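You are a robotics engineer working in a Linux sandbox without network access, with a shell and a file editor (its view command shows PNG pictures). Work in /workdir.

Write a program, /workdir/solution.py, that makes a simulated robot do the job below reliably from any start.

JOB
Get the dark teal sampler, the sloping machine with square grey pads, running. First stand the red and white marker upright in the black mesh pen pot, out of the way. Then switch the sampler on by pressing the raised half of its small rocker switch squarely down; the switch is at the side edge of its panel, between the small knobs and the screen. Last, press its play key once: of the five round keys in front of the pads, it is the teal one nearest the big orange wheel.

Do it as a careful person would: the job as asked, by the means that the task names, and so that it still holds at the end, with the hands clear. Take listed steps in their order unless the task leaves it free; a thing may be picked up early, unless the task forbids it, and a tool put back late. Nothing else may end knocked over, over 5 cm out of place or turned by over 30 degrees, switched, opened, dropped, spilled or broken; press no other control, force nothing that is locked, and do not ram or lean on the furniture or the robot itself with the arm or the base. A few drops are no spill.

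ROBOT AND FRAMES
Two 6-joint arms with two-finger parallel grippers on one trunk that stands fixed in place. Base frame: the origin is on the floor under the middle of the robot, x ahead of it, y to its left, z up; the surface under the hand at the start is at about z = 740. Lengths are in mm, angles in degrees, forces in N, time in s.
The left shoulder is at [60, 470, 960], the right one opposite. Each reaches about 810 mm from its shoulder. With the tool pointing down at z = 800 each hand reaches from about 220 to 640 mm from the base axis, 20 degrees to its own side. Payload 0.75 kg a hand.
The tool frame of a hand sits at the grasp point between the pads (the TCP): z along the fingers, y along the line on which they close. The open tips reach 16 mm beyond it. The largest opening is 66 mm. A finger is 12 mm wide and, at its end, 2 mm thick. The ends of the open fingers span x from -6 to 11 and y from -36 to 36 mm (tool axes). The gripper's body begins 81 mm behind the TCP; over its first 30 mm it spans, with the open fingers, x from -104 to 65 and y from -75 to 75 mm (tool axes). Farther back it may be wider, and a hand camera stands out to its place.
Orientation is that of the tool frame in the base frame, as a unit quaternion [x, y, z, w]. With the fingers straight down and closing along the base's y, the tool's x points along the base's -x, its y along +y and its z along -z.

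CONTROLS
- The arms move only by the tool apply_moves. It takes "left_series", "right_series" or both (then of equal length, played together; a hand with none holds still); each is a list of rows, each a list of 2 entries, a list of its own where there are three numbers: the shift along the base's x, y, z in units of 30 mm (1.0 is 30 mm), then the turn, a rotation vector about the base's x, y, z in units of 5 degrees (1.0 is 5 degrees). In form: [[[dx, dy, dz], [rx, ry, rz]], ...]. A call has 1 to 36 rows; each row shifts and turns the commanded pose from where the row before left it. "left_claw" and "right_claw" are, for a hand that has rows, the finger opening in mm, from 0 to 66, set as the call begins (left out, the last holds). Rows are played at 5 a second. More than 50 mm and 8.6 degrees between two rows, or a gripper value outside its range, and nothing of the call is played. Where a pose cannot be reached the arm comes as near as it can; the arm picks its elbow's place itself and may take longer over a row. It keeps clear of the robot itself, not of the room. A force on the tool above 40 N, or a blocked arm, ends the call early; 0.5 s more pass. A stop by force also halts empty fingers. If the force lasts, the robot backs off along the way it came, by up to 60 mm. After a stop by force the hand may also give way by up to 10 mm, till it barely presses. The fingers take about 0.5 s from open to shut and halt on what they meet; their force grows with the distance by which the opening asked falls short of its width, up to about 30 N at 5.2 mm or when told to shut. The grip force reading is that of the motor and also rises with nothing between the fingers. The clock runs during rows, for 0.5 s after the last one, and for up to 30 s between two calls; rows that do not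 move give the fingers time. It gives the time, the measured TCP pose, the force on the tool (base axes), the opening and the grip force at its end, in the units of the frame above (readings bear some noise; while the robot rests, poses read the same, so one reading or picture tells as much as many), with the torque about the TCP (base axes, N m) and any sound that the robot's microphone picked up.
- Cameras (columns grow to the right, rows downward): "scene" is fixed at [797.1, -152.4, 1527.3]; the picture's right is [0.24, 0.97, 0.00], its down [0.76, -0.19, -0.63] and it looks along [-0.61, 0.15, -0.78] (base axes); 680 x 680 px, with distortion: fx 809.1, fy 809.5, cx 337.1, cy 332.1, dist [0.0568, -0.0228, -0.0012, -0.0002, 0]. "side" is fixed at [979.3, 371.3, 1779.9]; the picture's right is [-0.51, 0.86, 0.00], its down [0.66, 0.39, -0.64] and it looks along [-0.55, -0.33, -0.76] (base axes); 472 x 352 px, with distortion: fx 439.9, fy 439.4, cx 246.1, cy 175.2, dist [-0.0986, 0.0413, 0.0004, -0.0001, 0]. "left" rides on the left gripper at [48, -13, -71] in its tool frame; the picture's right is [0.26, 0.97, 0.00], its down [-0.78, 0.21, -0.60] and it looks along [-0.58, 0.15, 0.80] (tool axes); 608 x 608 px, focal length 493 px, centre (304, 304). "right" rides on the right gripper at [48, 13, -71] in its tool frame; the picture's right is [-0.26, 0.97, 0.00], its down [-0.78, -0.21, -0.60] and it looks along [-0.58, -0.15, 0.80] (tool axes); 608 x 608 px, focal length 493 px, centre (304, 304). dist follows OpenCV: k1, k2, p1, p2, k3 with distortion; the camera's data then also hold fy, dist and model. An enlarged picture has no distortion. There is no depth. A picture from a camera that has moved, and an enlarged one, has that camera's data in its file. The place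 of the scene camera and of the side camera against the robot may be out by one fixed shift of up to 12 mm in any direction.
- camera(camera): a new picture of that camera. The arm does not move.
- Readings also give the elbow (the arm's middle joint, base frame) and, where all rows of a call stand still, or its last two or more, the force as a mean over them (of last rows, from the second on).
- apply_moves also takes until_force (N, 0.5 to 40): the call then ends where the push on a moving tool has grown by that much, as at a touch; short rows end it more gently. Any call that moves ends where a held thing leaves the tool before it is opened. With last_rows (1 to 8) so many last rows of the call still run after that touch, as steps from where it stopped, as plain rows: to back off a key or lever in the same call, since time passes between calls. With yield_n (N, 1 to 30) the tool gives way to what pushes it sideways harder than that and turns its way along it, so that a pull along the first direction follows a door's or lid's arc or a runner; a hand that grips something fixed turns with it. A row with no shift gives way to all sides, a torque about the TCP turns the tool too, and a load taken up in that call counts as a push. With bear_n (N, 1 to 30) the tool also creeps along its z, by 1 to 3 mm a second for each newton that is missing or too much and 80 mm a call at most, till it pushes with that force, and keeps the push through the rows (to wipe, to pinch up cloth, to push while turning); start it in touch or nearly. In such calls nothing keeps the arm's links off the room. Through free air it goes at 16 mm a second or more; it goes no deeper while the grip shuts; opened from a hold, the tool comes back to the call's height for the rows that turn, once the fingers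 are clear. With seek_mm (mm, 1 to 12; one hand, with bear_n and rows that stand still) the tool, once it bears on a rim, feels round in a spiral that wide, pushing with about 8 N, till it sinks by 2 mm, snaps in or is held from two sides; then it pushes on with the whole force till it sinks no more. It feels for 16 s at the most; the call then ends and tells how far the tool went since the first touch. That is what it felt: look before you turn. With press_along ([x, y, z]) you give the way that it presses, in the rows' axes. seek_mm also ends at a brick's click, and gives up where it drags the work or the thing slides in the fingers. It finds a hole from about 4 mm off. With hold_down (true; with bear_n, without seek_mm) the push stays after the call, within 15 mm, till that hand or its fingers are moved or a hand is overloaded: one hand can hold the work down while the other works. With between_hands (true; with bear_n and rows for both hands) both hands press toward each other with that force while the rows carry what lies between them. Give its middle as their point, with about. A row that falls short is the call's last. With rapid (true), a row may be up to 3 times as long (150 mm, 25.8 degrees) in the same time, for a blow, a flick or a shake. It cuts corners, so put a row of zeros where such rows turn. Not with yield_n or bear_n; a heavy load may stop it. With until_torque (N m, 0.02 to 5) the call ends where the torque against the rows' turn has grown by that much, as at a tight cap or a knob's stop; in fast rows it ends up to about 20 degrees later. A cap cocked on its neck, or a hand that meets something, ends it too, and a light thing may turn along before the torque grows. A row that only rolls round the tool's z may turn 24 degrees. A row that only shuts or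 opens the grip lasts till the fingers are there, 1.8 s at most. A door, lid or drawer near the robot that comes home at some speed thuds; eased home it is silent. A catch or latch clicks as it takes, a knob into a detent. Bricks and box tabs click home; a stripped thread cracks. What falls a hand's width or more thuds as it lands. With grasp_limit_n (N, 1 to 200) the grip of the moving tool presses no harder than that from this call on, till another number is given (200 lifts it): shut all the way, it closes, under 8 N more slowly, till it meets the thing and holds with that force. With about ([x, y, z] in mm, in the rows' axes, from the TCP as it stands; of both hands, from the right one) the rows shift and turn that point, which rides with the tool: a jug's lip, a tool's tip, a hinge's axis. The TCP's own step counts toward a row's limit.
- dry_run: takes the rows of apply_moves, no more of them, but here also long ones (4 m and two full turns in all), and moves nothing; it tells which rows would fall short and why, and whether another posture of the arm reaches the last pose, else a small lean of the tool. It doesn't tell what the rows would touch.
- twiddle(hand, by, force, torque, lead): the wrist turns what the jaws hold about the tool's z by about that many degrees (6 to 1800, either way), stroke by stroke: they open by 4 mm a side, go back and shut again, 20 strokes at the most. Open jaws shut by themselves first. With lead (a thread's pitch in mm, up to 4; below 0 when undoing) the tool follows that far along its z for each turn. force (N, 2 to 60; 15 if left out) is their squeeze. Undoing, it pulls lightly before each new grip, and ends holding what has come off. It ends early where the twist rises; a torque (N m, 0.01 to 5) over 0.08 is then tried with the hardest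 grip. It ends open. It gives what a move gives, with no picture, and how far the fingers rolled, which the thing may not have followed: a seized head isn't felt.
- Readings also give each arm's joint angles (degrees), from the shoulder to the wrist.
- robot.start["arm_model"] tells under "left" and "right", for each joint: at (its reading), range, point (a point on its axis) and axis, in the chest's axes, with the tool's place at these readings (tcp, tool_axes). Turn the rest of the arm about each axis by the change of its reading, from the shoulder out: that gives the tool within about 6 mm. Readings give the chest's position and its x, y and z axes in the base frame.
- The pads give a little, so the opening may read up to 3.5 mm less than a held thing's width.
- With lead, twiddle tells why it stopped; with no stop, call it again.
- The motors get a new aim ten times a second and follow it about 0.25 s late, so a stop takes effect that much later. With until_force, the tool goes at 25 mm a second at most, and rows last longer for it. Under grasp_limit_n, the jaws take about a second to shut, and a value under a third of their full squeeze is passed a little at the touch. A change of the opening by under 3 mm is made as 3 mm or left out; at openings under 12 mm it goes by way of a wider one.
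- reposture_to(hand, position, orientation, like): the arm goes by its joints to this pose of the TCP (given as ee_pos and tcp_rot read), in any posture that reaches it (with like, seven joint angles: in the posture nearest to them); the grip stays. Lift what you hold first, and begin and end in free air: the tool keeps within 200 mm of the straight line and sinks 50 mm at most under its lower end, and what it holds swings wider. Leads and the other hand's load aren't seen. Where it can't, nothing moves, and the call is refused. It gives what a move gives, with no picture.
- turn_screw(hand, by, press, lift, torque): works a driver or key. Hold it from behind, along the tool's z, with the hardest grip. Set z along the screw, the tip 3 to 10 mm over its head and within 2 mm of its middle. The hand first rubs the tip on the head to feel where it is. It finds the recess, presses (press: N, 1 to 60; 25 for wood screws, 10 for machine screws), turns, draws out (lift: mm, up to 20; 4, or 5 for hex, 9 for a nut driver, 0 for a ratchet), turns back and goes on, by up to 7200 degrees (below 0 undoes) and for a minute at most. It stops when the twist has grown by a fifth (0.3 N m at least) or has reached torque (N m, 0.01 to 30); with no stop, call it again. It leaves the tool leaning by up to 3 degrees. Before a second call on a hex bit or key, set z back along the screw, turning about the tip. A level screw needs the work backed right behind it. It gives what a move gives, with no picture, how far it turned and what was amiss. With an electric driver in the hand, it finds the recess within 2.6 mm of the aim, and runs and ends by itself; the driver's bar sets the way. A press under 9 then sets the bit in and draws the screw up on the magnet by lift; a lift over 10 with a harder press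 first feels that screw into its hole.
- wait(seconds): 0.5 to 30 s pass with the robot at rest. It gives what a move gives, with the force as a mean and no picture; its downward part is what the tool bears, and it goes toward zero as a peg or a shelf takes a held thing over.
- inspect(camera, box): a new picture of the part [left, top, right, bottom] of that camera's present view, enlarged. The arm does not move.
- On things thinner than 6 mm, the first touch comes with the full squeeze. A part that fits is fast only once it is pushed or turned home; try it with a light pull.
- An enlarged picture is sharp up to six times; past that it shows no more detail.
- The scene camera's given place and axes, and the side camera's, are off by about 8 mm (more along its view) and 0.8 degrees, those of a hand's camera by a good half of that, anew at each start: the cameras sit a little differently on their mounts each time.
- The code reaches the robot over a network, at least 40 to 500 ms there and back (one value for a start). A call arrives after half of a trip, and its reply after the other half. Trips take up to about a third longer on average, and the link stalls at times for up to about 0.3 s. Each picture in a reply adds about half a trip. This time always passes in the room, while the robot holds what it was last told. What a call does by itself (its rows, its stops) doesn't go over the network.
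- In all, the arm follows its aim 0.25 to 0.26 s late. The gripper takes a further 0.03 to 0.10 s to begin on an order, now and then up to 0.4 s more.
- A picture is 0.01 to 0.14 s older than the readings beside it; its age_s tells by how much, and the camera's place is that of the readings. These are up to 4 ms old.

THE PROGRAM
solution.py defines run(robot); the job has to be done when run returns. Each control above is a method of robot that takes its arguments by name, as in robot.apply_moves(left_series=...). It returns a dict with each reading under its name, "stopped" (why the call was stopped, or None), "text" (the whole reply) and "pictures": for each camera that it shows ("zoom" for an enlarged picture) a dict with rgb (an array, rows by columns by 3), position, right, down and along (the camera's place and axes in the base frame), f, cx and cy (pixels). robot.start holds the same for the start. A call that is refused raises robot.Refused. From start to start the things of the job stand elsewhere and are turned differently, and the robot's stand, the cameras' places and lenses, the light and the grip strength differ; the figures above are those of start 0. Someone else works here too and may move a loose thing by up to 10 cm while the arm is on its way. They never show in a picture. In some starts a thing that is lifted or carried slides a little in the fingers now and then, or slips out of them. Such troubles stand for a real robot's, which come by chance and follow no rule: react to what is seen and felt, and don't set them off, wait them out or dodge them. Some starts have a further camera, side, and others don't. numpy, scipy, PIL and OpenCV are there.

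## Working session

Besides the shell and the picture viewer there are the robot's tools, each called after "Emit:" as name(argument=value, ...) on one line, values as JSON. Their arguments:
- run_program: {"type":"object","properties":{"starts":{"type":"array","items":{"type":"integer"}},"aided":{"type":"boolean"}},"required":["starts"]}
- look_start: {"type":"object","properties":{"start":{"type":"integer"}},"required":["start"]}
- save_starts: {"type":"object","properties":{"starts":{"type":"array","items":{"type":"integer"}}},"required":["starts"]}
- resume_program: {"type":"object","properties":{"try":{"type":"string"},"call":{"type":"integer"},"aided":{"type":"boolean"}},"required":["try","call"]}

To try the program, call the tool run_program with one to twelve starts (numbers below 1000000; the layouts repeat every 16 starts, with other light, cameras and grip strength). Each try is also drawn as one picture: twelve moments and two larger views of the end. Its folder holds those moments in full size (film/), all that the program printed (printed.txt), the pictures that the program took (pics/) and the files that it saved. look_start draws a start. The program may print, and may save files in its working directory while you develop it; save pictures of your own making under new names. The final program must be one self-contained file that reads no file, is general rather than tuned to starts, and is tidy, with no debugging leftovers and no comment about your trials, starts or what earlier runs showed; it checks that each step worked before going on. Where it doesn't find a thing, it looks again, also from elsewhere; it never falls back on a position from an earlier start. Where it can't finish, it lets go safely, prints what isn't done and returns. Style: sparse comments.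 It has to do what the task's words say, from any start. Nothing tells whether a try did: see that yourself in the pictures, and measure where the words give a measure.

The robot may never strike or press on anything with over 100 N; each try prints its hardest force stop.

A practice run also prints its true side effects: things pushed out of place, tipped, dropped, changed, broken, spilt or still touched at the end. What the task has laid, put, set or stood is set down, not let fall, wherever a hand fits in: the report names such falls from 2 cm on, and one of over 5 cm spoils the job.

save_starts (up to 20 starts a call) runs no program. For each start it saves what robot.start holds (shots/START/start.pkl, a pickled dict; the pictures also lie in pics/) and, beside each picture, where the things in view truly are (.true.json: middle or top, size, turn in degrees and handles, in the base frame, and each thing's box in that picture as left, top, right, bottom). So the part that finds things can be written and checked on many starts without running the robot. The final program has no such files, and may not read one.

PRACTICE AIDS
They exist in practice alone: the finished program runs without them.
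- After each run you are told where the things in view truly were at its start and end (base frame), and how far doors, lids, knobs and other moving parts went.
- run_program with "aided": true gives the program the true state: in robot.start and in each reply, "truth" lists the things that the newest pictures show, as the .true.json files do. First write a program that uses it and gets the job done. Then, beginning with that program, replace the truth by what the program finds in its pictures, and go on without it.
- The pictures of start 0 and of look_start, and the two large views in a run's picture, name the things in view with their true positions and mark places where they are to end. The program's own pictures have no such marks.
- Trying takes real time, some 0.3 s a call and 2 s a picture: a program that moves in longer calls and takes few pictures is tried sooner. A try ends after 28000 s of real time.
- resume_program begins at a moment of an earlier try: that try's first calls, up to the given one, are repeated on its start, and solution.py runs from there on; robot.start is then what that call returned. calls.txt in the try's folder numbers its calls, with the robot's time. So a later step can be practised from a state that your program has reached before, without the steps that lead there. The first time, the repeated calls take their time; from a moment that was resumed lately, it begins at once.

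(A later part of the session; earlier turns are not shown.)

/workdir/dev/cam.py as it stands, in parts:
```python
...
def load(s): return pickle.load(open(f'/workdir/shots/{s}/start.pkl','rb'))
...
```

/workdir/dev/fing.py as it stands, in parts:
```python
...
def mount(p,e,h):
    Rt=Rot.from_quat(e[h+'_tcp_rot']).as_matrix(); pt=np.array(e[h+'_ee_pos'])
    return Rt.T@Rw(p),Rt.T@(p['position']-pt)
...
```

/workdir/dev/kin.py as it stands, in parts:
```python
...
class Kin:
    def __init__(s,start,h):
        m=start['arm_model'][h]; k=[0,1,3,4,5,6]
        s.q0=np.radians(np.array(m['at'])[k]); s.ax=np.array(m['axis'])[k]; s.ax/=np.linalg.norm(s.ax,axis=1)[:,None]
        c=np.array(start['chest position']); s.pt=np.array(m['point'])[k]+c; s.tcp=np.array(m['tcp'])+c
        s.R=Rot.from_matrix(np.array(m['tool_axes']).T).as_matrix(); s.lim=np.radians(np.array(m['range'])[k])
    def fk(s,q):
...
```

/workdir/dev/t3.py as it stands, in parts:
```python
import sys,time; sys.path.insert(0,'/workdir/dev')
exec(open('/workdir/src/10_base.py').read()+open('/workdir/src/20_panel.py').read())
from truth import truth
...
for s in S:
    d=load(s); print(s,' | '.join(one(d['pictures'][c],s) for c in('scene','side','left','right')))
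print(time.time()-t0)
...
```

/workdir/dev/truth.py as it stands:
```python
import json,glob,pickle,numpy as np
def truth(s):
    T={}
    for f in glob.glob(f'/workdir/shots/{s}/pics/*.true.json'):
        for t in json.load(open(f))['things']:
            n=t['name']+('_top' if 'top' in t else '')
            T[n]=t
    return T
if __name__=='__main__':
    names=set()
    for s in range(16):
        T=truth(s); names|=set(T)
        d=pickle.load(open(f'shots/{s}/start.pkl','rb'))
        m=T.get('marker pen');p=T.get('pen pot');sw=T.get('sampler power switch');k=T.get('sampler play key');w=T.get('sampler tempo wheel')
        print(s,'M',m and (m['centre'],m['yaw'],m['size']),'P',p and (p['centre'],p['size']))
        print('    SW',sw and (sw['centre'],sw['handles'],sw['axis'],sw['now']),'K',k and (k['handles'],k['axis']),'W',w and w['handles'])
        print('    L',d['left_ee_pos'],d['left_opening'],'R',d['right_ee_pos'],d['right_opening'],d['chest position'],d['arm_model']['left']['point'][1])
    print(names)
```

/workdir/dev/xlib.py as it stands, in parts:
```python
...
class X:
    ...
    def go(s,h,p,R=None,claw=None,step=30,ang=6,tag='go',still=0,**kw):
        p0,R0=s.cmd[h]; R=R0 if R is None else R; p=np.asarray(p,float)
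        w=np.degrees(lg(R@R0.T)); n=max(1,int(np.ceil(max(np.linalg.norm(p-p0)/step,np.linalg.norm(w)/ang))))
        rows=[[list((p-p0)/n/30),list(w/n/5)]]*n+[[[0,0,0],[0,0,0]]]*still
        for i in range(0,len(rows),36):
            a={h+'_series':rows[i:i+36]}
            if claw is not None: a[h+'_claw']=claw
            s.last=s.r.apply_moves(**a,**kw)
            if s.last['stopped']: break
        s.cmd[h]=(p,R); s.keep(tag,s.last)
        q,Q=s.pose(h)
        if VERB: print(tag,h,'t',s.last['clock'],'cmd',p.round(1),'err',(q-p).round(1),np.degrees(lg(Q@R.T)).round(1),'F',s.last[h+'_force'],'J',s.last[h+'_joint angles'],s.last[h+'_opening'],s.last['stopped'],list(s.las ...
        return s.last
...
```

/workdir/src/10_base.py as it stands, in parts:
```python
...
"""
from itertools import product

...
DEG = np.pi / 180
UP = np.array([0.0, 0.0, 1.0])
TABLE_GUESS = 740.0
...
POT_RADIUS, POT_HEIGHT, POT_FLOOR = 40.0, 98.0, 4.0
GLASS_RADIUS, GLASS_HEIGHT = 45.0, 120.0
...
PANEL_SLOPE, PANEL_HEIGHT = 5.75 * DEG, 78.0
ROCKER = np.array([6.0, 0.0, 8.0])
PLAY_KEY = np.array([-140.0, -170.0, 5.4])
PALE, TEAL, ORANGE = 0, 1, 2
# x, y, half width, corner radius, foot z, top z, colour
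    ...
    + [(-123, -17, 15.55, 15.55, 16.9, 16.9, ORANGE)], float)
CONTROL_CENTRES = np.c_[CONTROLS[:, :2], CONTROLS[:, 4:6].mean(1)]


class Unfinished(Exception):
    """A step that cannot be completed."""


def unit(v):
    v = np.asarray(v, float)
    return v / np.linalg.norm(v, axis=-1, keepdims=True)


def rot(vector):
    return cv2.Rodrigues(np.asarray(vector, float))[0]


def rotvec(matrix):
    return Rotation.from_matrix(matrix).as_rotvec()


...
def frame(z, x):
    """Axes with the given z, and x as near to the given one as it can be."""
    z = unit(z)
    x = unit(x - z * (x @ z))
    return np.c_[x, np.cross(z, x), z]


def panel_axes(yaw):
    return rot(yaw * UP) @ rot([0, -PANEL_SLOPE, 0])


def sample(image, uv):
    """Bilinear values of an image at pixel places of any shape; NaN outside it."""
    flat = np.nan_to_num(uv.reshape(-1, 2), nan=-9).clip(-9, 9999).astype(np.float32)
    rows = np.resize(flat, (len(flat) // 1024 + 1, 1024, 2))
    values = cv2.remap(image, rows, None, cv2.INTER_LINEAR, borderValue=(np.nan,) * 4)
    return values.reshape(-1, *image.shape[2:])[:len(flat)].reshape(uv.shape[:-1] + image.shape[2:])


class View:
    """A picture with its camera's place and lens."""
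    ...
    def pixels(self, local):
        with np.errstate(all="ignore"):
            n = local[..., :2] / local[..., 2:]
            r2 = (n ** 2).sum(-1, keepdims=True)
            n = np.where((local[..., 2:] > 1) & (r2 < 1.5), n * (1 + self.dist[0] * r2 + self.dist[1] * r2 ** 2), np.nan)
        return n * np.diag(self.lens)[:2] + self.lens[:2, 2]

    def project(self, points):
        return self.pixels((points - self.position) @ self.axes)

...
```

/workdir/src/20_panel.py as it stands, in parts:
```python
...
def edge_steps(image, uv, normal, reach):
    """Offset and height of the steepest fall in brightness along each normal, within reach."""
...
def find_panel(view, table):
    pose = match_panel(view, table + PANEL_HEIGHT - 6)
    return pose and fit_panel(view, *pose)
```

```bash
cd /workdir; python3 - <<'E'
import re
s=open('src/10_base.py').read()
a=s.index('PALE, TEAL, ORANGE'); b=s.index('CONTROL_CENTRES')
s=s[:a]+'''# Keys, pads, knobs and wheel: x, y, half width, corner radius, foot z, top z
CONTROLS = np.array(
    [(x, y, r, r, 0.4, 3.3) for x, r in ((-141, 5.8), (-115, 5.6)) for y in (-59, -81, -103, -125)]
    + [(5, y, 5.6, 5.6, 0.5, 3.4) for y in (-72, -98, -124)]
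    + [(-140, -170 - 40 * i, 8.75, 8.75, 0.3, 5.35) for i in range(5)]
    + [(x, -170 - 40 * i, 16.45, 8.7, 0.3, 6.0) for x in (0, -45, -90) for i in range(5)]
    + [(x, y, 6.65, 6.65, 20.8, 20.8) for x, y in ((-60, 0), (-60, -37), (-10, -37))]
    + [(-123, -17, 15.55, 15.55, 16.9, 16.9)], float)
'''+s[b:]
s=s.replace('''

class Unfinished''','''PANEL_MIDDLE = np.array([-75.0, -125.0, 0.0])
# Boxes, as lowest and highest corner: the body with its knobs, the screen, and all that stands behind.
SAMPLER_BOXES = np.array([[(-198, -380, -99), (110, 35, 22)], [(42, -380, -99), (140, 35, 60)],
                          [(105, -999, -99), (999, 999, 330)]], float)

# The robot: the edge of its stand (base frame) and its hand (tool frame; finger y from the pad).
STAND_FRONT, STAND_TOP = 180.0, 833.0
HAND_BOXES = [[(-20, -75, -100), (20, 75, -76)], [(-38, -22, -135), (20, 22, -100)],
              [(-112, -25, -140), (-62, 25, -92)], [(40, -28, -92), (68, 28, -65)],
              [(-32, -32, -235), (32, 32, -135)]]
HAND = np.array([p for low, high in HAND_BOXES
                 for p in product(*(np.linspace(a, b, 2 + (b - a) // 30) for a, b in zip(low, high)))])
FINGER_ROOT = np.array([(x, y, z) for z, half, thick in ((-25, 17, 15), (-50, 27, 20))
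                        for x in (-half, half) for y in (0, thick)], float)
FINGER_TIP = np.array([(x, y, 15.4) for x in (-1.5, 8.1) for y in (0, 2.2)])
FINGER_EDGES = np.array([[(8.15, 2.65, 15.35), (12.15, 10.77, -4)], [(8.15, 0, 15.35), (-1.45, -0.1, 15.3)],
                         [(-1.45, -0.1, 15.3), (-12.35, 2.96, -14)]])
WIDE = 66.0


class Unfinished''')
open('src/10_base.py','w').write(s)
E
cat > src/40_arm.py <<'E'


# ---------------------------------------------------------------- desk and arms

class Desk:
    """What is known of the sampler and of the tall things near it."""

    def __init__(self):
        self.table = TABLE_GUESS
        self.origin = self.axes = self.yaw = self.pot = None
        self.glasses = []

    def set_sampler(self, origin, yaw):
        self.origin, self.yaw, self.axes = origin, yaw, panel_axes(yaw)
        self.table = origin[2] - PANEL_HEIGHT

    def on_panel(self, point):
        return self.origin + self.axes @ point

    def room(self, points):
        """The least gap between these points and anything solid."""
        height = points[:, 2] - self.table
        gaps = [height, np.maximum(points[:, 0] - STAND_FRONT, points[:, 2] - STAND_TOP)]
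        cylinders = [(glass, GLASS_RADIUS + 15, GLASS_HEIGHT) for glass in self.glasses]
        if self.pot is not None:
            cylinders.append((self.pot, POT_RADIUS, POT_HEIGHT))
        for foot, radius, top in cylinders:
            gaps.append(np.maximum(np.linalg.norm((points - foot)[:, :2], axis=1) - radius, height - top))
        if self.origin is not None:
            local = (points - self.origin) @ self.axes
            gaps += [np.maximum(low - local, local - high).max(1) for low, high in SAMPLER_BOXES]
        return np.min(gaps)


def both_fingers(points, opening):
    points = points + [0, opening / 2, 0]
    return np.r_[points, points * [1, -1, 1]]


def between(start, end, step):
    """Evenly spaced points after start and up to end, no coordinate changing by more than step."""
    return np.linspace(start, end, 1 + max(1, int(np.ceil(np.max(np.abs(end - start) / step)))))[1:]


class Arm:
    """One arm and its camera. Postures are true joint angles: the readings plus their offsets."""

    LEVERS = np.array([600, 600, 450, 200, 250, 150])
    ERROR_SPREAD = np.r_[[2.5 * DEG] * 6, [0.7 * DEG] * 3, [5.0] * 3]

    def __init__(self, robot, side, desk):
        self.robot, self.side, self.desk = robot, side, desk
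        start = robot.start
        model, view = start["arm_model"][side], View(start["pictures"][side])
        chest, trunk = np.array(start["chest position"]), np.transpose(start["chest axes"])
        self.jointed = [low < high for low, high in model["range"]]
        self.zero, self.limits = (np.array(model[key])[self.jointed] * DEG for key in ("at", "range"))
        self.spins = unit(np.array(model["axis"])[self.jointed] @ trunk.T)
        self.pivots = np.array(model["point"])[self.jointed] @ trunk.T + chest
        self.shoulder = self.pivots[1]
        position = chest + trunk @ model["tcp"]
        axes = Rotation.from_matrix(trunk @ np.transpose(model["tool_axes"])).as_matrix()
        self.tool = position, axes
        self.mount = (view.position - position) @ axes, axes.T @ view.axes
        self.errors = np.zeros(12)  # joint offsets, then the turn and shift of the camera
        self.sightings, self.finger_marks = [], None
        self.claw, self.read, self.aim = start[side + "_opening"], self.zero, self.zero
        # Per joint, the aim leads the reading by a bias and by friction in the sense of its last move.
        self.lag = np.c_[np.zeros(6), [0.1, 1.2, 0.45, 0.3, 0.3, 0.2]] * DEG
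        self.doubt = np.array([np.diag([DEG, 0.4 * band]) ** 2 for band in self.lag[:, 1]])
        self.sense = np.zeros(6)
        self.opening, self.sounds = self.claw, []

    @property
    def posture(self):
        return self.read + self.errors[:6]

    def chain(self, q):
        """Position and axes of the tool, and each joint's point and axis."""
        turn, shift, pivots, spins = np.eye(3), np.zeros(3), [], []
        for pivot, spin, angle in zip(self.pivots, self.spins, q - self.zero):
            pivots.append(turn @ pivot + shift)
            spins.append(turn @ spin)
            turn = turn @ rot(spin * angle)
            shift = pivots[-1] - turn @ pivot
        return turn @ self.tool[0] + shift, turn @ self.tool[1], np.array(pivots), np.array(spins)

    def pose(self, q=None):
        return self.chain(self.posture if q is None else q)[:2]

    def invert(self, position, axes, q):
        for _ in range(40):
            at, turned, pivots, spins = self.chain(q)
            miss = np.r_[position - at, 200 * rotvec(axes @ turned.T)]
            if miss @ miss < 1e-3:
                return q
            slope = np.c_[np.cross(spins, at - pivots), 200 * spins]
            step = np.linalg.solve(slope @ slope.T + 2 * np.eye(6), slope @ miss)
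            q = q + step * min(1, 0.4 / np.abs(step).max())
        return None

    def solve(self, position, axes):
        """The elbow-up posture for a pose, if it keeps off the joints' limits and straight positions."""
        wrist = position + axes @ self.tool[1].T @ (self.pivots[4] - self.tool[0])
        longest = np.linalg.norm(self.pivots[2] - self.shoulder) + np.linalg.norm(self.pivots[4] - self.pivots[2])
        q = self.invert(position, axes, self.zero) if np.linalg.norm(wrist - self.shoulder) < longest else None
        if q is None:
            return None
        if np.sin(q[4]) < 0:
            q = q * [1, 1, 1, 1, -1, 1] + [0, 0, 0, np.pi, 0, np.pi]
        q = (q + np.pi) % (2 * np.pi) - np.pi
        low, high = self.limits.T + [[5 * DEG], [-5 * DEG]] + self.errors[:6]
        return q if (q > low).all() and (q < high).all() and q[2] > 32 * DEG and q[4] > 14 * DEG else None

    def clearance(self, q, opening, extra=np.zeros((0, 3))):
        """The hand's least gap to the desk and to its own arm; the fingertips count only as extra points."""
        position, axes, pivots, spins = self.chain(q)
        local = np.r_[HAND, both_fingers(FINGER_ROOT, opening), extra]
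        points = position + local @ axes.T
        column = np.linalg.norm((points - self.shoulder)[:, :2], axis=1).min() - 130
        front = points[local[:, 2] > -134] - pivots[4]
        forearm = front - np.minimum(front @ spins[3], 0)[:, None] * spins[3]
        return min(self.desk.room(points), column, 3 * (np.linalg.norm(forearm, axis=1).min() - 35))

    def route(self, start, goal, opening, load=np.zeros((0, 3))):
        """Gap and postures of a way between two postures, lifted at the shoulder as far as needed."""
        extra = np.r_[both_fingers(FINGER_TIP, opening), load]
        enough = min(30, *(self.clearance(q, opening, extra) - 3 for q in (start, goal)))
        best = -np.inf, None
        for lift in np.outer([0, 4, 8, 14, 22, 32], [0, -DEG, 0, 0, 0, 0]):
            corners = [start, start + lift, goal + lift, goal] if lift.any() else [start, goal]
            path = np.concatenate([between(a, b, np.minimum(26 / self.LEVERS, 5.5 * DEG))
                                   for a, b in zip(corners, corners[1:])])
            gap = min(self.clearance(q, opening, extra) for q in path)
            best = max(best, (gap, path), key=lambda way: way[0])
            if gap >= enough:
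                break
        return best

    def call(self, rows, **options):
        reply = self.robot.apply_moves(**{self.side + "_series": rows, self.side + "_claw": self.claw}, **options)
        rough = np.array(reply[self.side + "_joint angles"])[self.jointed] * DEG
        axes = Rotation.from_quat(reply[self.side + "_tcp_rot"]).as_matrix()
        fine = self.invert(np.array(reply[self.side + "_ee_pos"]), axes, rough)
        self.read = rough if fine is None else fine
        self.opening = reply[self.side + "_opening"]
        self.sounds += [line for line in reply["text"].splitlines() if "sound" in line]
        return reply["stopped"]

    def grip(self, opening):
        self.claw = float(opening)
        self.call([[[0, 0, 0], [0, 0, 0]]] * 4)

    def follow(self, path, free=True, **options):
        """Play a list of postures and tell why it was stopped, if it was. Free moves refine the lag."""
        aims, before, last = [self.aim], self.read, self.posture
        for q in path:
            self.sense, last = np.clip(self.sense + (q - last) / (0.12 * DEG), -1, 1), q
            aim = q - self.errors[:6] + self.lag[:, 0] + self.sense * self.lag[:, 1]
            (p, a), (p_next, a_next) = self.pose(aims[-1]), self.pose(aim)
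            parts = max(np.linalg.norm(p_next - p) / 42, np.linalg.norm(rotvec(a_next @ a.T)) / (7.5 * DEG))
            aims += list(np.linspace(aims[-1], aim, 2 + int(parts))[1:])
        aims.append(aims[-1])
        poses = [self.pose(aim) for aim in aims]
        rows = [[((p_next - p) / 30).tolist(), (rotvec(a_next @ a.T) / (5 * DEG)).tolist()]
                for (p, a), (p_next, a_next) in zip(poses, poses[1:])]
        for first in range(0, len(rows), 36):
            stopped = self.call(rows[first:first + 36], **options)
            if stopped:
                # A stop leaves the aim on the path, as far along as the tool has got.
                passed = np.concatenate([np.linspace(a, b, 12) for a, b in zip(aims[first:], aims[first + 1:first + 37])])
                self.aim = passed[np.linalg.norm((passed - self.read) * self.LEVERS, axis=1).argmin()]
                self.doubt[:, 0, 0] += (0.7 * DEG) ** 2
                return stopped
        self.aim = aims[-1]
        for j in np.nonzero(free & (np.abs(self.sense) == 1))[0]:
            moved = abs(self.read - before) @ self.LEVERS / self.LEVERS[1]
            self.doubt[j] += np.diag([1, 0.3]) * (self.lag[j, 1] / 4) ** 2 * min(0.1 + 4 * moved, 2)
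            weights = np.array([1, self.sense[j]])
            spread = self.doubt[j] @ weights
            gain = spread / (weights @ spread + (0.1 * self.lag[j, 1] + 0.02 * DEG) ** 2)
            self.lag[j] += gain * (self.aim[j] - self.read[j] - weights @ self.lag[j])
            self.lag[j, 1] = max(self.lag[j, 1], 0.04 * DEG)
            self.doubt[j] -= np.outer(gain, spread)
        return None

    def travel(self, goal, load=np.zeros((0, 3))):
        for attempt in range(4):
            gap, path = self.route(self.posture, goal, self.claw, load)
            if gap < 0:
                raise Unfinished(f"the {self.side} arm has no free way")
            stopped = self.follow(path)
            if not stopped or (len(load) and self.opening < 12):
                return
        raise Unfinished(f"the {self.side} arm is held up: {stopped}")

    def line(self, position, axes, step=15, **options):
        """Move the tool straight to a pose."""
        path, (start, turned) = [self.posture], self.pose()
        turn = rotvec(axes @ turned.T)
        count = 1 + int(max(np.linalg.norm(position - start) / step, np.linalg.norm(turn) / (4 * DEG)))
        for part in np.arange(1, count + 1) / count:
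            path.append(self.invert(start + part * (position - start), rot(part * turn) @ turned, path[-1]))
            if path[-1] is None:
                raise Unfinished(f"the {self.side} arm cannot reach so far")
        return self.follow(path[1:], **options)

    def settle(self, position, axes, slack, along=UP):
        """Repeat a straight move till the tool is within the slack across and along a direction."""
        for _ in range(7):
            self.line(position, axes)
            miss = self.pose()[0] - position
            if np.linalg.norm(np.cross(miss, along)) < slack[0] and abs(miss @ along) < slack[1]:
                return True
        return False

    def park(self):
        place = self.shoulder * [1, 0.95, 1] + [270, 0, 125]
        if np.linalg.norm(self.pose()[0] - place) > 70:
            self.travel(self.solve(place, frame(-UP, self.shoulder - place)))

    def camera(self, read, errors):
        position, axes = self.pose(read + errors[:6])
        return position + axes @ (self.mount[0] + errors[9:]), axes @ rot(errors[6:9]) @ self.mount[1]

    def look(self):
        """A picture from the hand, with the camera's place put right."""
        view = View(self.robot.camera(camera=self.side)["pictures"][self.side])
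        axes = view.axes @ self.mount[1].T
        read = self.invert(view.position - axes @ self.mount[0], axes, self.read)
        self.read = self.read if read is None else read
        view.position, view.axes = self.camera(self.read, self.errors)
        return view

    def viewpoints(self, target, distance):
        """Postures that show the target between the open fingers, each with its line of sight."""
        out = unit((target - self.shoulder) * [1, 1, 0])
        found = []
        for tilt, swing, roll in product((-25, 0, 20, 40), (-22, 0, 22), range(-150, 151, 50)):
            axes = rot(np.cross(out, UP) * tilt * DEG) @ rot(out * swing * DEG) @ frame(-UP, -out) @ rot(roll * DEG * UP)
            sight = axes @ self.mount[1] @ unit([0, -0.17, 1])
            q = self.solve(target - distance * sight - axes @ self.mount[0], axes) if sight[2] < -0.55 else None
            if q is not None and q[2] > 40 * DEG and self.clearance(q, WIDE, both_fingers(FINGER_TIP, WIDE)) > 45:
                found.append((q, sight))
        return found

    def look_at(self, target, distance, seen_from=()):
        """Look steeply at a target, from a posture unlike those given; None if there is none."""
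        def cost(viewpoint):
            q, sight = viewpoint
            novelty = min([np.linalg.norm((q - other) * [1, 1.5, 1, 1.5, 1.5, 0.5]) for other in seen_from] + [1.6])
            return np.arccos(-sight[2]) + 0.15 * np.abs(q - self.posture).max() - novelty

        viewpoints = self.viewpoints(target, distance) or self.viewpoints(target, distance + 90)
        if not viewpoints:
            return None
        self.claw = WIDE
        self.travel(min(viewpoints, key=cost)[0])
        return self.look()

    def in_camera(self, points, errors):
        """Tool points in the camera's axes."""
        return (points - self.mount[0] - errors[9:]) @ rot(errors[6:9]) @ self.mount[1]

    def mark_fingers(self, view):
        """Find the outlines of the open fingertips against a bright ground."""
        part = np.linspace(0.1, 0.9, 9)[:, None]
        way = np.repeat(FINGER_EDGES[:, 1] - FINGER_EDGES[:, 0], 9, 0)
        line = np.repeat(FINGER_EDGES[:, 0], 9, 0) + np.tile(part, (3, 1)) * way
        points, ahead, inside = (both_fingers(p, self.opening) for p in (line, line + 0.01 * way, 0 * line + [2, 4, -4]))
        uv, ahead, inside = (view.pixels(self.in_camera(p, self.errors)) for p in (points, ahead, inside))
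        normal = unit(ahead - uv)[:, ::-1] * [1, -1]
        normal *= np.sign(((inside - uv) * normal).sum(1))[:, None]
        shifts = np.array(list(product(range(-90, 91, 2), repeat=2)))
        for finger in np.split(np.arange(len(uv)), 2):
            outer, inner = (sample(view.tone, uv[finger] + shifts[:, None] + d * normal[finger]) for d in (-4, 4))
            uv[finger] += shifts[np.nan_to_num(outer - inner).clip(-0.2, 0.6).sum(1).argmax()]
        offset, height = edge_steps(view.tone, uv, normal, 7)
        good = height > 0.25
        if good.reshape(6, 9).sum(1).min() >= 5:
            self.finger_marks = points[good], view.rays(uv + offset[:, None] * normal)[good] @ view.axes, normal[good]

    def misfits(self, errors, origin, yaw):
        """How badly these errors and this sampler pose explain all that the camera has seen."""
        parts = [errors / self.ERROR_SPREAD]
        if self.finger_marks:
            points, rays, normal = self.finger_marks
            local = self.in_camera(points, errors)
            parts.append(250 * ((local / local[:, 2:] - rays / rays[:, 2:])[:, :2] * normal).sum(1))
        for read, turn, shift, middle in self.sightings:
            position, axes = self.camera(read, errors)
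            local = turn @ middle + shift
            parts.append((position + axes @ local - origin - panel_axes(yaw) @ middle) / (0.002 * np.linalg.norm(local)))
            parts.append(rotvec(axes @ turn @ panel_axes(yaw).T) / (0.2 * DEG))
        return np.concatenate(parts)
E
python3 - <<'E'
import sys; sys.path.insert(0,'/workdir/dev')
import pickle,numpy as np
from truth import truth
for s in range(32):
    T=truth(s); sw=T.get('sampler power switch'); print(s,sw and (sw['now'],sw['axis']),end='; ')
L=pickle.load(open('/workdir/runs/007_start1/log.pkl','rb'))
print(L[-3]['text'])
E
```

```text
0 (-12.0, [-0.42, 0.91, 0.0]); 1 (-12.0, [-0.42, 0.91, 0.0]); 2 (-12.0, [-0.42, 0.91, 0.0]); 3 (-12.0, [-0.42, 0.91, 0.0]); 4 (-12.0, [0.34, 0.94, 0.0]); 5 (-12.0, [-0.42, 0.91, 0.0]); 6 (-12.0, [-0.42, 0.91, 0.0]); 7 (-12.0, [-0.42, 0.91, 0.0]); 8 (-12.0, [-0.42, 0.91, 0.0]); 9 (-12.0, [-0.42, 0.91, 0.0]); 10 (-12.0, [-0.42, 0.91, 0.0]); 11 (-12.0, [-0.42, 0.91, 0.0]); 12 (-12.0, [-0.42, 0.91, 0.0]); 13 (-12.0, [-0.42, 0.91, 0.0]); 14 (-12.0, [-0.42, 0.91, 0.0]); 15 (-12.0, [-0.42, 0.91, 0.0]); 16 (-12.0, [-0.42, 0.91, 0.0]); 17 (-12.0, [-0.42, 0.91, 0.0]); 18 (-12.0, [-0.42, 0.91, 0.0]); 19 (-12.0, [-0.42, 0.91, 0.0]); 20 (-12.0, [0.34, 0.94, 0.0]); 21 (-12.0, [-0.42, 0.91, 0.0]); 22 (-12.0, [-0.42, 0.91, 0.0]); 23 (-12.0, [-0.42, 0.91, 0.0]); 24 (-12.0, [-0.42, 0.91, 0.0]); 25 (-12.0, [-0.42, 0.91, 0.0]); 26 (-12.0, [-0.42, 0.91, 0.0]); 27 (-12.0, [-0.42, 0.91, 0.0]); 28 (-12.0, [-0.42, 0.91, 0.0]); 29 (-12.0, [-0.42, 0.91, 0.0]); 30 (-12.0, [-0.42, 0.91, 0.0]); 31 (-12.0, [-0.42, 0.91, 0.0]); clock: 74.1
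left_ee_pos: [331.3, 400.5, 1102.4]
left_tcp_rot: [-0.002, 1.0, -0.006, -0.005]
left_force: [-2.3, 1.0, -2.3]
left_moment: [-0.03, -0.13, -0.05]
left_opening: 66.0
left_grip_force: 0.0
left_joint angles: [13.8, -14.3, 0.0, 97.3, 0.8, 97.4, 14.0]
left_elbow: [44.0, 474.1, 1264.9]
right_ee_pos: [328.0, -205.1, 756.4]
right_tcp_rot: [-0.001, 1.0, 0.0, -0.005]
right_force: [2.3, 2.7, -10.1]
right_moment: [0.29, -0.25, -0.06]
right_opening: 0.0
right_grip_force: 23.9
right_joint angles: [44.4, 28.7, 0.0, 113.9, 0.8, 37.9, 43.6]
right_elbow: [199.9, -332.9, 1194.9]
right joints allow a turn about the tool's z of: [130.0, -220.0]
chest position: [0.1, 0.2, 960.0]
chest axes: [[1.0, 0.0, 0.0], [0.0, 1.0, 0.0], [0.0, 0.0, 1.0]]
```

```bash
cd /workdir; cat > src/50_job.py <<'E'


# ---------------------------------------------------------------- the job

class Job:
    def __init__(self, robot):
        self.robot, self.desk = robot, Desk()
        self.arms = [Arm(robot, side, self.desk) for side in ("left", "right")]
        self.fixed = [name for name in robot.start["pictures"] if name not in ("left", "right")]

    def fixed_view(self, name):
        return View(self.robot.camera(camera=name)["pictures"][name])

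    def lookouts(self):
        """Ever more views of the desk: from the fixed cameras, then from each hand high above it."""
        for arm in self.arms:
            arm.park()
        for name in self.fixed:
            yield self.fixed_view(name)

    def find_sampler(self):
        first = (View(self.robot.start["pictures"][name]) for name in self.fixed + ["right", "left"])
        for view in chain(first, self.lookouts()):
            found = find_panel(view, self.desk.table)
            if found:
                axes, origin = view.axes @ found[0], view.position + view.axes @ found[1]
                origin += (origin - view.position) * (TABLE_GUESS + PANEL_HEIGHT - origin[2]) / (origin - view.position)[2]
                self.desk.set_sampler(origin, np.arctan2(axes[1, 0], axes[0, 0]))
                return
        raise Unfinished("the sampler was not found")

    def refit(self):
        """Fit the errors of both arms and the sampler's pose to all sightings."""
        arms = [arm for arm in self.arms if arm.sightings]

        def misfits(x):
            parts = [arm.misfits(errors, x[:3], x[3]) for arm, errors in zip(arms, x[4:].reshape(-1, 12))]
            return np.r_[np.concatenate(parts), (x[2] - PANEL_HEIGHT - TABLE_GUESS) / 10]

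        guess = np.concatenate([self.desk.origin, [self.desk.yaw]] + [arm.errors for arm in arms])
        scale = np.concatenate([[10, 10, 10, DEG]] + [arm.ERROR_SPREAD for arm in arms])
        x = least_squares(misfits, guess, x_scale=scale, loss="soft_l1", f_scale=2, max_nfev=40).x
        self.desk.set_sampler(x[:3], x[3])
        for arm, errors in zip(arms, x[4:].reshape(-1, 12)):
            arm.errors = errors

    def sight_panel(self, arm, view):
        """Add a hand's view of the panel to the calibration, if it shows the panel where it can be."""
        found = view and find_panel(view, self.desk.table)
        if not found:
            return False
        turn, shift, middle = found
        miss = np.linalg.norm(view.position + view.axes @ (turn @ middle + shift) - self.desk.on_panel(middle))
        if miss > (15 if len(arm.sightings) > 3 else 110):
            return False
        arm.sightings.append((arm.read, *found))
        self.refit()
        return True

    def use(self, arm):
        """Make way for an arm, and calibrate it if that is still to do."""
        for other in self.arms:
            if other is not arm:
                other.park()
        if not arm.sightings:
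            self.sight_panel(arm, arm.look())
        tried = [sighting[0] for sighting in arm.sightings]
        while len(arm.sightings) < 4:
            if len(tried) > 9:
                raise Unfinished(f"the {arm.side} camera does not get the sampler's panel in view")
            self.sight_panel(arm, arm.look_at(self.desk.on_panel(PANEL_MIDDLE), 290, tried))
            tried.append(arm.posture)
        for spot in product((330, 390), (-170, 0, -300, 120)):
            if arm.finger_marks:
                return
            view = arm.look_at(np.r_[spot, self.desk.table], 220)
            if view:
                arm.mark_fingers(view)
                self.refit()
        if not arm.finger_marks:
            raise Unfinished(f"the {arm.side} camera does not make out its fingertips")

    def press_plans(self, point):
        """Arm, tool axes and touching point of the shut tip for a press, the most upright first."""
        normal, target = self.desk.axes[:, 2], self.desk.on_panel(point)
        for tilt, arm, roll in product(range(0, 52, 3), self.arms[::-1], (0, 30, -30, 60, -60)):
            out = unit((target - arm.shoulder) * [1, 1, 0])
            axes = frame(rot(np.cross(out, UP) * tilt * DEG) @ -normal, -out) @ rot(roll * DEG * UP)
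            tip = FINGER_TIP.mean(0) * [1, 0, 1] + np.clip(-normal @ axes / 0.4, -1, 1) * [4.8, 1.5, 0]
            postures = [arm.solve(target + height * normal - axes @ tip, axes) for height in (-12, 0, 40)]
            if all(q is not None for q in postures) and arm.clearance(postures[1], 0) > 7:
                yield arm, axes, tip
E
cat > dev/spy.py <<'E'


import pickle as _pickle, time as _time, traceback as _tb
np.set_printoptions(suppress=True, precision=1, linewidth=200)
class Spy:
    def __init__(s, robot):
        s._r = robot; s.start = robot.start; s.Refused = robot.Refused; s.log = []; s.clock = 0; s.last = robot.start
        s._keep('start', {}, robot.start)
    def _keep(s, name, args, d):
        e = dict(d)
        if 'pictures' in e:
            e['pictures'] = {c: dict(p, rgb=cv2.imencode('.png', np.asarray(p['rgb']))[1]) for c, p in e['pictures'].items()}
        s.log.append((name, args, e))
        if 'clock' in d: s.clock = d['clock']
        if 'left_ee_pos' in d: s.last = d
        if 'truth' in d: s.truth = d['truth']
    def __getattr__(s, name):
        f = getattr(s._r, name)
        def g(**args):
            d = f(**args); s._keep(name, args, d)
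            if name == 'apply_moves':
                extra = [l for l in d['text'].split('\n') if not l.startswith(('left', 'right', 'chest', 'clock'))]
                if extra: say('reply', [x[:130] for x in extra])
            return d
        return g
    def save(s): _pickle.dump(s.log, open('log.pkl', 'wb'))
SPY = None
NOTES = []
def say(*a):
    NOTES.append(' '.join(str(x) for x in ('#%d' % len(SPY.log), 't=%.0f' % SPY.clock) + a))
    if getattr(SPY, 'echo', False): print(NOTES[-1])
def wrap(cls, name, after):
    f = getattr(cls, name)
    def g(self, *a, **k):
        r = f(self, *a, **k); after(self, r, *a, **k); return r
    setattr(cls, name, g)
def _refit(j, r):
    for a in j.arms:
        if a.sightings:
            m = a.misfits(a.errors, j.desk.origin, j.desk.yaw); n = 6 * len(a.sightings)
            say('fit', a.side, len(a.sightings), 'dq', a.errors[:6] / DEG, 'mnt', a.errors[6:9] / DEG, a.errors[9:], 'org', j.desk.origin, '%.1f' % (j.desk.yaw / DEG),
                'res', np.abs(m[-n:]).reshape(-1, 6).max(1), 'fing %.2f' % (np.sqrt((m[12:-n] ** 2).mean()) if a.finger_marks else -1))
wrap(Job, 'refit', _refit)
wrap(Job, 'sight_panel', lambda j, r, a, v: r or say('NO PANEL', a.side))
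wrap(Arm, 'mark_fingers', lambda a, r, v: say('fingers', a.side, a.finger_marks and len(a.finger_marks[0])))
wrap(Arm, 'line', lambda a, r, p, R, *x, **k: say('line', a.side[0], p, 'miss', a.pose()[0] - p, rotvec(a.pose()[1] @ R.T) / DEG, 'F', SPY.last[a.side + '_force'], 'op', a.opening, r or ''))
wrap(Arm, 'travel', lambda a, r, q, *x, **k: say('travel', a.side[0], q / DEG, 'at', a.pose()[0], 'miss', a.pose()[0] - a.pose(q)[0], 'band', (a.lag[:, 1] / DEG * 10).round(), 'bias', (a.lag[:, 0] / DEG * 10).round()))
_run = run
def run(robot):
    global SPY
    SPY = robot if isinstance(robot, Spy) else Spy(robot)
    t0 = _time.process_time()
    try:
        _run(SPY)
    except Exception:
        print(_tb.format_exc()); say(_tb.format_exc())
    finally:
        print('calls', len(SPY.log), 'pics', sum(n in ('camera', 'inspect') for n, a, e in SPY.log), 'cpu %.0f' % (_time.process_time() - t0))
        if not getattr(SPY, 'echo', False):
            SPY.save(); open('notes.txt', 'w').write('\n'.join(NOTES) + '\n')
E
cat > dev/e1.py <<'E'


def run(robot):
    job = Job(robot)
    job.find_sampler()
    for point, depth in ((ROCKER, 3), (PLAY_KEY, 2)):
        arm, axes, tip = next(job.press_plans(point))
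        job.use(arm)
        axes, tip = next(p[1:] for p in job.press_plans(point) if p[0] is arm)
        say('plan', arm.side, np.degrees(np.arccos(-axes[2, 2])), tip)
        at = lambda h: job.desk.on_panel(point + h * UP) - axes @ tip
        n = job.desk.axes[:, 2]
        arm.claw = WIDE
        arm.travel(arm.solve(at(55), axes))
        job.sight_panel(arm, arm.look())
        arm.grip(0)
        arm.settle(at(20), axes, (1.5, 4), n)
        arm.settle(at(8), axes, (1.0, 2), n)
        for h in range(5, -14, -2):
            arm.line(at(h), axes, free=h > 2)
            say('tip in panel', (arm.pose()[0] + arm.pose()[1] @ tip - job.desk.origin) @ job.desk.axes, arm.sounds)
            if arm.sounds: break
        arm.sounds = []
        for name in job.fixed[:1]:
            v = View(robot.start['pictures'][name]); u = v.project(job.desk.on_panel(point))
            if (u > 50).all() and (u < np.array(v.rgb.shape[1::-1]) - 50).all():
                robot.inspect(camera=name, box=[int(u[0] - 50), int(u[1] - 50), int(u[0] + 50), int(u[1] + 50)])
        arm.line(at(50), axes)
        arm.grip(WIDE)
        job.sight_panel(arm, arm.look_at(job.desk.on_panel(PANEL_MIDDLE), 290))
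    robot.wait(seconds=1.3); arm.look()
    for arm in job.arms: arm.park()
E
sed -i 's/from itertools import product/from itertools import chain, product/' src/10_base.py
cat > build.sh <<'E'
#!/bin/bash
# usage: build.sh [extra dev files]
cd /workdir; cat src/*.py "$@" > solution.py; python3 -m py_compile solution.py && rm -rf __pycache__; wc -l solution.py
E
chmod +x build.sh; ./build.sh dev/e1.py dev/spy.py
cat > dev/fake.py <<'E'
# kinematic stand-in: catches plain bugs before a real run
import sys,pickle; sys.path.insert(0,'/workdir/dev')
import numpy as np
from cam import load
G={}; exec(open('/workdir/solution.py').read(),G); globals().update({k:v for k,v in G.items() if not k.startswith('__')})
class R:
    class Refused(Exception): pass
r=R(); r.start=load(int(sys.argv[1]))
G['SPY']=Spy(r); G['SPY'].echo=True
job=Job(r); job.find_sampler(); print(job.desk.origin,job.desk.yaw/DEG)
import time
for p in(ROCKER,PLAY_KEY):
    t=time.time(); arm,axes,tip=next(job.press_plans(p)); q=arm.solve(job.desk.on_panel(p)-axes@tip,axes); print(arm.side,q/DEG,np.arccos(-axes[2,2])/DEG,tip,arm.clearance(q,0),time.time()-t)
for arm in job.arms:
    t=time.time(); V=arm.viewpoints(job.desk.on_panel(PANEL_MIDDLE),290); print(arm.side,len(V),time.time()-t,[round(np.arccos(-s[2])/DEG) for q,s in V])
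    place = arm.shoulder * [1, 0.95, 1] + [270, 0, 125]; q=arm.solve(place, frame(-UP, arm.shoulder - place)); print(q/DEG, arm.route(arm.posture,q,66)[0],arm.clearance(q,66))
E
for s in 0 1 4 7 9; do python3 dev/fake.py $s; done
```

```text
817 solution.py
[578.7  27.2 818. ] 24.784774962909836
left [ 42.5  58.7  40.9  -8.2  51.5 -55.8] 29.863429118258797 [ 5.9 -1.5 15.4] 14.268917192051276 0.057085275650024414
right [31.8 43.  69.6 -0.8 61.8  0.5] 5.7499999999999964 [ 3.3 -0.  15.4] 23.808302347721323 0.004195690155029297
left 0 0.025571584701538086 []
[  5.  -16.5 102.7  -0.   93.9  -0. ] 21.122022234804717 21.122022234804717
right 28 0.07386064529418945 [27, 23, 42, 54, 55, 34, 45, 47, 39, 25, 53, 56, 48, 31, 9, 21, 42, 50, 28, 27, 49, 56, 36, 15, 42, 51, 29, 19]
[  5.  -16.5 102.7   0.   93.9  -0. ] 73.01936908311498 73.01936908311498
[610.9  14.4 818. ] 26.019000808576244
[ 483.7 -389.1  818. ] -19.88888967611182
right [ 12.2  23.4 101.3  -4.   50.5 -26.1] 5.7499999999999964 [ 3.3  0.  15.4] 12.948208182836176 0.013092279434204102
right [ -6.4  -4.  147.1  -2.6  31.4   3.2] 5.7499999999999964 [ 3.3  0.  15.4] 23.80451291066789 0.0049741268157958984
left 0 0.008508682250976562 []
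[  5.  -16.5 102.7  -0.   93.9  -0. ] 73.02031128616096 73.02031128616096
right 17 0.12296414375305176 [5, 22, 39, 48, 48, 27, 27, 27, 43, 11, 2, 56, 46, 28, 39, 53, 15]
[  5.  -16.5 102.7  -0.   93.9  -0.1] 51.597062112935006 73.0065784911113
[608.5 -40.  818. ] 25.160133769364673
right [38.1 62.9 33.2 -1.7 51.4 30.3] 32.62952351021114 [ 8.  -0.8 15.4] 15.294946438008516 0.04021453857421875
right [23.6 42.3 70.9  0.2 61.1 -0.2] 5.7499999999999964 [ 3.3 -0.  15.4] 23.799996682946116 0.004670858383178711
left 0 0.010187387466430664 []
[  5.  -16.5 102.7   0.   93.9  -0. ] 20.862616045330697 20.862616045330697
right 31 0.06696343421936035 [27, 30, 2, 23, 42, 54, 56, 19, 35, 45, 47, 40, 26, 53, 56, 48, 31, 9, 21, 42, 50, 28, 27, 49, 56, 36, 15, 42, 51, 29, 18]
[  5.  -16.5 102.6  -0.   93.9  -0.1] 73.02077929964605 73.02077929964605
[630.9  65.1 818. ] 25.135900563413163
left [ 37.2  62.1  35.5  -8.2  50.1 -56.1] 33.207818345147075 [ 6.1 -1.5 15.4] 11.242229584471424 0.049295902252197266
right [32.2 61.5 33.8 -0.7 79.1  0.3] 5.7499999999999964 [ 3.3  0.  15.4] 23.799806081057376 0.00466609001159668
left 0 0.01768040657043457 []
[  5.  -16.5 102.7  -0.   93.9  -0. ] 67.86557843173534 67.86557843173534
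right 22 0.04586052894592285 [23, 42, 54, 34, 45, 47, 40, 56, 48, 31, 21, 42, 50, 27, 49, 56, 36, 15, 42, 51, 29, 18]
[  5.  -16.5 102.7  -0.   93.9  -0. ] 73.0206963283494 73.0206963283494Traceback (most recent call last):
  File "/workdir/dev/fake.py", line 13, in <module>
    t=time.time(); arm,axes,tip=next(job.press_plans(p)); q=arm.solve(job.desk.on_panel(p)-axes@tip,axes); print(arm.side,q/DEG,np.arccos(-axes[2,2])/DEG,tip,arm.clearance(q,0),time.time()-t)
                                ~~~~^^^^^^^^^^^^^^^^^^^^
StopIteration
```

```bash
cd /workdir; python3 - <<'E'
s=open('src/10_base.py').read()
a=s.index('# Boxes, as lowest'); b=s.index('# The robot: the edge')
s=s[:a]+'''# Boxes, as lowest and highest corner: the body, its knobs and sliders, the screen, and all behind it.
SAMPLER_BOXES = np.array([[(-198, -380, -99), (110, 35, 8)], [(-150, -135, 0), (-48, 12, 22)],
                          [(-50, -135, 0), (2, -25, 22)], [(42, -380, 0), (140, 35, 60)],
                          [(105, -999, -99), (999, 999, 330)]], float)

'''+s[b:]
open('src/10_base.py','w').write(s)
E
./build.sh dev/e1.py dev/spy.py; cat > /tmp/f.py <<'E'
exec(open('/workdir/dev/fake.py').read().split('import time')[0])
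job.desk.set_sampler(np.array([618.,17,818]),25*DEG); d=job.desk
normal,target=d.axes[:,2],d.on_panel(ROCKER)
for arm in job.arms:
  for tilt in range(24,50,4):
    o=''
    for roll in(0,30,-30,60,-60,90,-90,130,-130,165):
        out = unit((target - arm.shoulder) * [1, 1, 0])
        axes = frame(rot(np.cross(out, UP) * tilt * DEG) @ -normal, -out) @ rot(roll * DEG * UP)
        tip = FINGER_TIP.mean(0) * [1, 0, 1] + np.clip(-normal @ axes / 0.4, -1, 1) * [4.8, 1.5, 0]
        q=arm.invert(target-axes@tip,axes,arm.zero)
        o+=' %3d:'%roll+('   -   ' if q is None else 'e%2.0f c%3.0f'%(q[2]/DEG,arm.clearance(q,0)))
    print(arm.side,tilt,o)
E
python3 /tmp/f.py 1
```

```text
818 solution.py
[610.9  14.4 818. ] 26.019000808576244
left 24    0:   -     30:   -    -30:   -     60:   -    -60:   -     90:   -    -90:   -    130:   -    -130:   -    165:   -   
left 28    0:   -     30:   -    -30:   -     60:   -    -60:   -     90:   -    -90:   -    130:   -    -130:   -    165:   -   
left 32    0:   -     30:   -    -30:   -     60:e16 c 20 -60:e16 c  8  90:e23 c  7 -90:e23 c  5 130:e23 c 20 -130:e23 c 22 165:e23 c 20
left 36    0:e32 c-87  30:e33 c-67 -30:e33 c-51  60:e35 c-13 -60:e35 c-43  90:e37 c-65 -90:e38 c-68 130:e37 c-13 -130:e37 c -5 165:e37 c-50
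left 40    0:e43 c-85  30:e43 c-85 -30:e43 c-69  60:e44 c-46 -60:e44 c-70  90:e46 c-72 -90:e46 c-77 130:e46 c-60 -130:e46 c-45 165:e46 c-96
left 44    0:e50 c-84  30:e50 c-82 -30:e50 c-85  60:e51 c-62 -60:e51 c-91  90:e52 c-76 -90:e53 c-80 130:e52 c-79 -130:e52 c-91 165:e52 c-80
left 48    0:e56 c-76  30:e56 c-76 -30:e56 c-90  60:e56 c-89 -60:e57 c-92  90:e58 c-95 -90:e58 c-76 130:e57 c-80 -130:e57 c-90 165:e58 c-87
right 24    0:   -     30:   -    -30:   -     60:   -    -60:   -     90:   -    -90:   -    130:   -    -130:   -    165:   -   
right 28    0:   -     30:   -    -30:   -     60:   -    -60:   -     90:   -    -90:   -    130:   -    -130:   -    165:   -   
right 32    0:   -     30:   -    -30:   -     60:   -    -60:   -     90:   -    -90:   -    130:   -    -130:   -    165:   -   
right 36    0:   -     30:   -    -30:   -     60:   -    -60:   -     90:e19 c 11 -90:e18 c 11 130:e18 c 11 -130:e17 c 14 165:e18 c  7
right 40    0:e30 c  9  30:e30 c  6 -30:e30 c  6  60:e32 c 11 -60:e32 c 11  90:e35 c  9 -90:e35 c  8 130:e34 c 11 -130:e34 c 13 165:e35 c -4
right 44    0:e40 c  2  30:e40 c -2 -30:e40 c -1  60:e41 c  4 -60:e41 c  3  90:e43 c  0 -90:e43 c  0 130:e43 c  2 -130:e43 c  5 165:e43 c-10
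right 48    0:e47 c -5  30:e47 c -9 -30:e47 c -8  60:e48 c -4 -60:e48 c -5  90:e49 c -8 -90:e49 c -8 130:e49 c -7 -130:e49 c -3 165:e49 c-12
```

```bash
cd /workdir; python3 - <<'E'
s=open('src/40_arm.py').read()
s=s.replace('''        position, axes, pivots, spins = self.chain(q)
        local = np.r_''','''        position, axes, pivots, _ = self.chain(q)
        local = np.r_''')
s=s.replace('''        front = points[local[:, 2] > -134] - pivots[4]
        forearm = front - np.minimum(front @ spins[3], 0)[:, None] * spins[3]
''','''        front, back = points[local[:, 2] > -134] - pivots[4], unit(pivots[2] - pivots[4])
        forearm = front - np.maximum(front @ back, 0)[:, None] * back
''')
s=s.replace("product((-25, 0, 20, 40), (-22, 0, 22), range(-150, 151, 50))","product((-25, 0, 20, 40, 58), (-22, 0, 22), range(-160, 161, 40))")
s=s.replace("if sight[2] < -0.55 else None","if sight[2] < -0.5 else None")
open('src/40_arm.py','w').write(s)
s=open('src/10_base.py').read()
s=s.replace("PANEL_MIDDLE = np.array([-75.0, -125.0, 0.0])","PANEL_MIDDLE = np.array([-80.0, -110.0, 0.0])")
open('src/10_base.py','w').write(s)
E
./build.sh dev/e1.py dev/spy.py;python3 /tmp/f.py 1 | head -7; for s in 0 1 4 7 9; do python3 dev/fake.py $s; done
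```

```text
818 solution.py
[610.9  14.4 818. ] 26.019000808576244
left 24    0:   -     30:   -    -30:   -     60:   -    -60:   -     90:   -    -90:   -    130:   -    -130:   -    165:   -   
left 28    0:   -     30:   -    -30:   -     60:   -    -60:   -     90:   -    -90:   -    130:   -    -130:   -    165:   -   
left 32    0:   -     30:   -    -30:   -     60:e16 c 20 -60:e16 c  8  90:e23 c 21 -90:e23 c 12 130:e23 c 20 -130:e23 c 22 165:e23 c 20
left 36    0:e32 c 24  30:e33 c 24 -30:e33 c 16  60:e35 c 19 -60:e35 c 12  90:e37 c 20 -90:e38 c 16 130:e37 c 21 -130:e37 c 21 165:e37 c 22
left 40    0:e43 c 25  30:e43 c 21 -30:e43 c 19  60:e44 c 17 -60:e44 c 16  90:e46 c 20 -90:e46 c 19 130:e46 c 18 -130:e46 c 18 165:e46 c 19
left 44    0:e50 c 22  30:e50 c 19 -30:e50 c 19  60:e51 c 16 -60:e51 c 18  90:e52 c 19 -90:e53 c 19 130:e52 c 15 -130:e52 c 15 165:e52 c 17
[578.7  27.2 818. ] 24.784774962909836
left [42.  59.8 38.2 -7.7 53.   3.4] 29.863429118258797 [ 8.1 -0.  15.4] 21.18846837412358 0.03453326225280762
right [31.8 43.  69.6 -0.8 61.8  0.5] 5.7499999999999964 [ 3.3 -0.  15.4] 23.80842470782678 0.0038852691650390625
left 16 0.057338714599609375 [47, 38, 55, 27, 45, 59, 56, 41, 51, 33, 39, 56, 36, 50, 51, 36]
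[  5.  -16.5 102.7  -0.   93.9  -0. ] 21.122022234804717 21.122022234804717
right 45 0.10118675231933594 [27, 14, 31, 45, 54, 56, 51, 29, 39, 46, 47, 42, 32, 19, 55, 55, 48, 35, 18, 19, 33, 51, 58, 24, 41, 56, 59, 45, 27, 13, 37, 55, 38, 21, 21, 36, 51, 50, 36, 55, 60, 45, 56, 39, 34]
[  5.  -16.5 102.7   0.   93.9  -0. ] 73.01936908311498 73.01936908311498
[610.9  14.4 818. ] 26.019000808576244
left [41.2 62.8 35.8 -9.3 43.6  4.2] 38.71233318366071 [ 8.1 -0.1 15.4] 23.47931135113378 0.05628561973571777
right [28.5 48.4 59.2 -0.3 66.7  0.1] 5.7499999999999964 [ 3.3 -0.  15.4] 23.799373717596467 0.004435539245605469
left 13 0.04450511932373047 [38, 55, 45, 59, 56, 51, 33, 39, 56, 31, 36, 51, 36]
[  5.  -16.5 102.7   0.   93.9  -0.1] 23.023411370406464 23.023411370406464
right 42 0.08827495574951172 [14, 31, 45, 54, 56, 29, 39, 46, 47, 42, 32, 56, 55, 48, 35, 18, 19, 33, 51, 58, 24, 41, 56, 59, 45, 27, 13, 37, 55, 38, 21, 21, 36, 51, 50, 36, 55, 60, 45, 56, 39, 34]
[  5.  -16.5 102.6   0.   93.9  -0.1] 73.01531856210156 73.01531856210156
[ 483.7 -389.1  818. ] -19.88888967611182
right [ 12.2  23.4 101.3  -4.   50.5 -26.1] 5.7499999999999964 [ 3.3  0.  15.4] 12.948208182836176 0.010497093200683594
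right [ -6.4  -4.  147.1  -2.6  31.4   3.2] 5.7499999999999964 [ 3.3  0.  15.4] 23.80451291066789 0.0042781829833984375
left 0 0.011322975158691406 []
[  5.  -16.5 102.7  -0.   93.9  -0. ] 73.02031128616096 73.02031128616096
right 26 0.18154072761535645 [9, 27, 43, 23, 8, 11, 39, 47, 49, 45, 27, 27, 27, 27, 48, 41, 15, 5, 6, 51, 24, 19, 36, 56, 2, 19]
[  5.  -16.5 102.7  -0.   93.9  -0.1] 51.597062112935006 73.0065784911113
[608.5 -40.  818. ] 25.160133769364673
right [38.1 62.9 33.2 -1.7 51.4 30.3] 32.62952351021114 [ 8.  -0.8 15.4] 15.294946438008516 0.033849239349365234
right [23.6 42.3 70.9  0.2 61.1 -0.2] 5.7499999999999964 [ 3.3 -0.  15.4] 23.799996682946116 0.0043468475341796875
left 10 0.03464674949645996 [55, 59, 56, 51, 39, 56, 31, 42, 51, 36]
[  5.  -16.5 102.7   0.   93.9  -0. ] 20.862616045330697 20.862616045330697
right 52 0.10168123245239258 [26, 39, 27, 27, 30, 14, 31, 45, 54, 56, 51, 15, 29, 40, 46, 47, 42, 32, 19, 49, 56, 55, 48, 35, 18, 2, 19, 33, 51, 58, 24, 41, 56, 59, 45, 27, 13, 37, 55, 38, 21, 21, 36, 51, 50, 36, 55, 60, 45, 56, 39, 34]
[  5.  -16.5 102.6  -0.   93.9  -0.1] 73.02077929964605 73.02077929964605
[630.9  65.1 818. ] 25.135900563413163
left [ 37.2  62.1  35.5  -8.2  50.1 -56.1] 33.207818345147075 [ 6.1 -1.5 15.4] 20.524893027904007 0.04217958450317383
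right [32.2 61.5 33.8 -0.7 79.1  0.3] 5.7499999999999964 [ 3.3  0.  15.4] 23.79981704283169 0.0042879581451416016
left 15 0.04974651336669922 [38, 55, 45, 59, 56, 41, 51, 33, 34, 39, 56, 36, 50, 51, 36]
[  5.  -16.5 102.7  -0.   93.9  -0. ] 67.86557843173534 67.86557843173534
right 38 0.07814526557922363 [31, 45, 54, 56, 39, 46, 47, 42, 55, 48, 35, 19, 33, 51, 58, 42, 24, 23, 41, 56, 59, 45, 27, 13, 37, 55, 38, 21, 21, 36, 51, 50, 36, 60, 45, 56, 39, 34]
[  5.  -16.5 102.7  -0.   93.9  -0. ] 73.0206963283494 73.0206963283494
```

```bash
cd /workdir; sed -i 's/\[(105, -999, -99), (999, 999, 330)\]/[(105, -999, -99), (999, 120, 330)]/' src/10_base.py; ./build.sh dev/e1.py dev/spy.py
```

```text
818 solution.py
```

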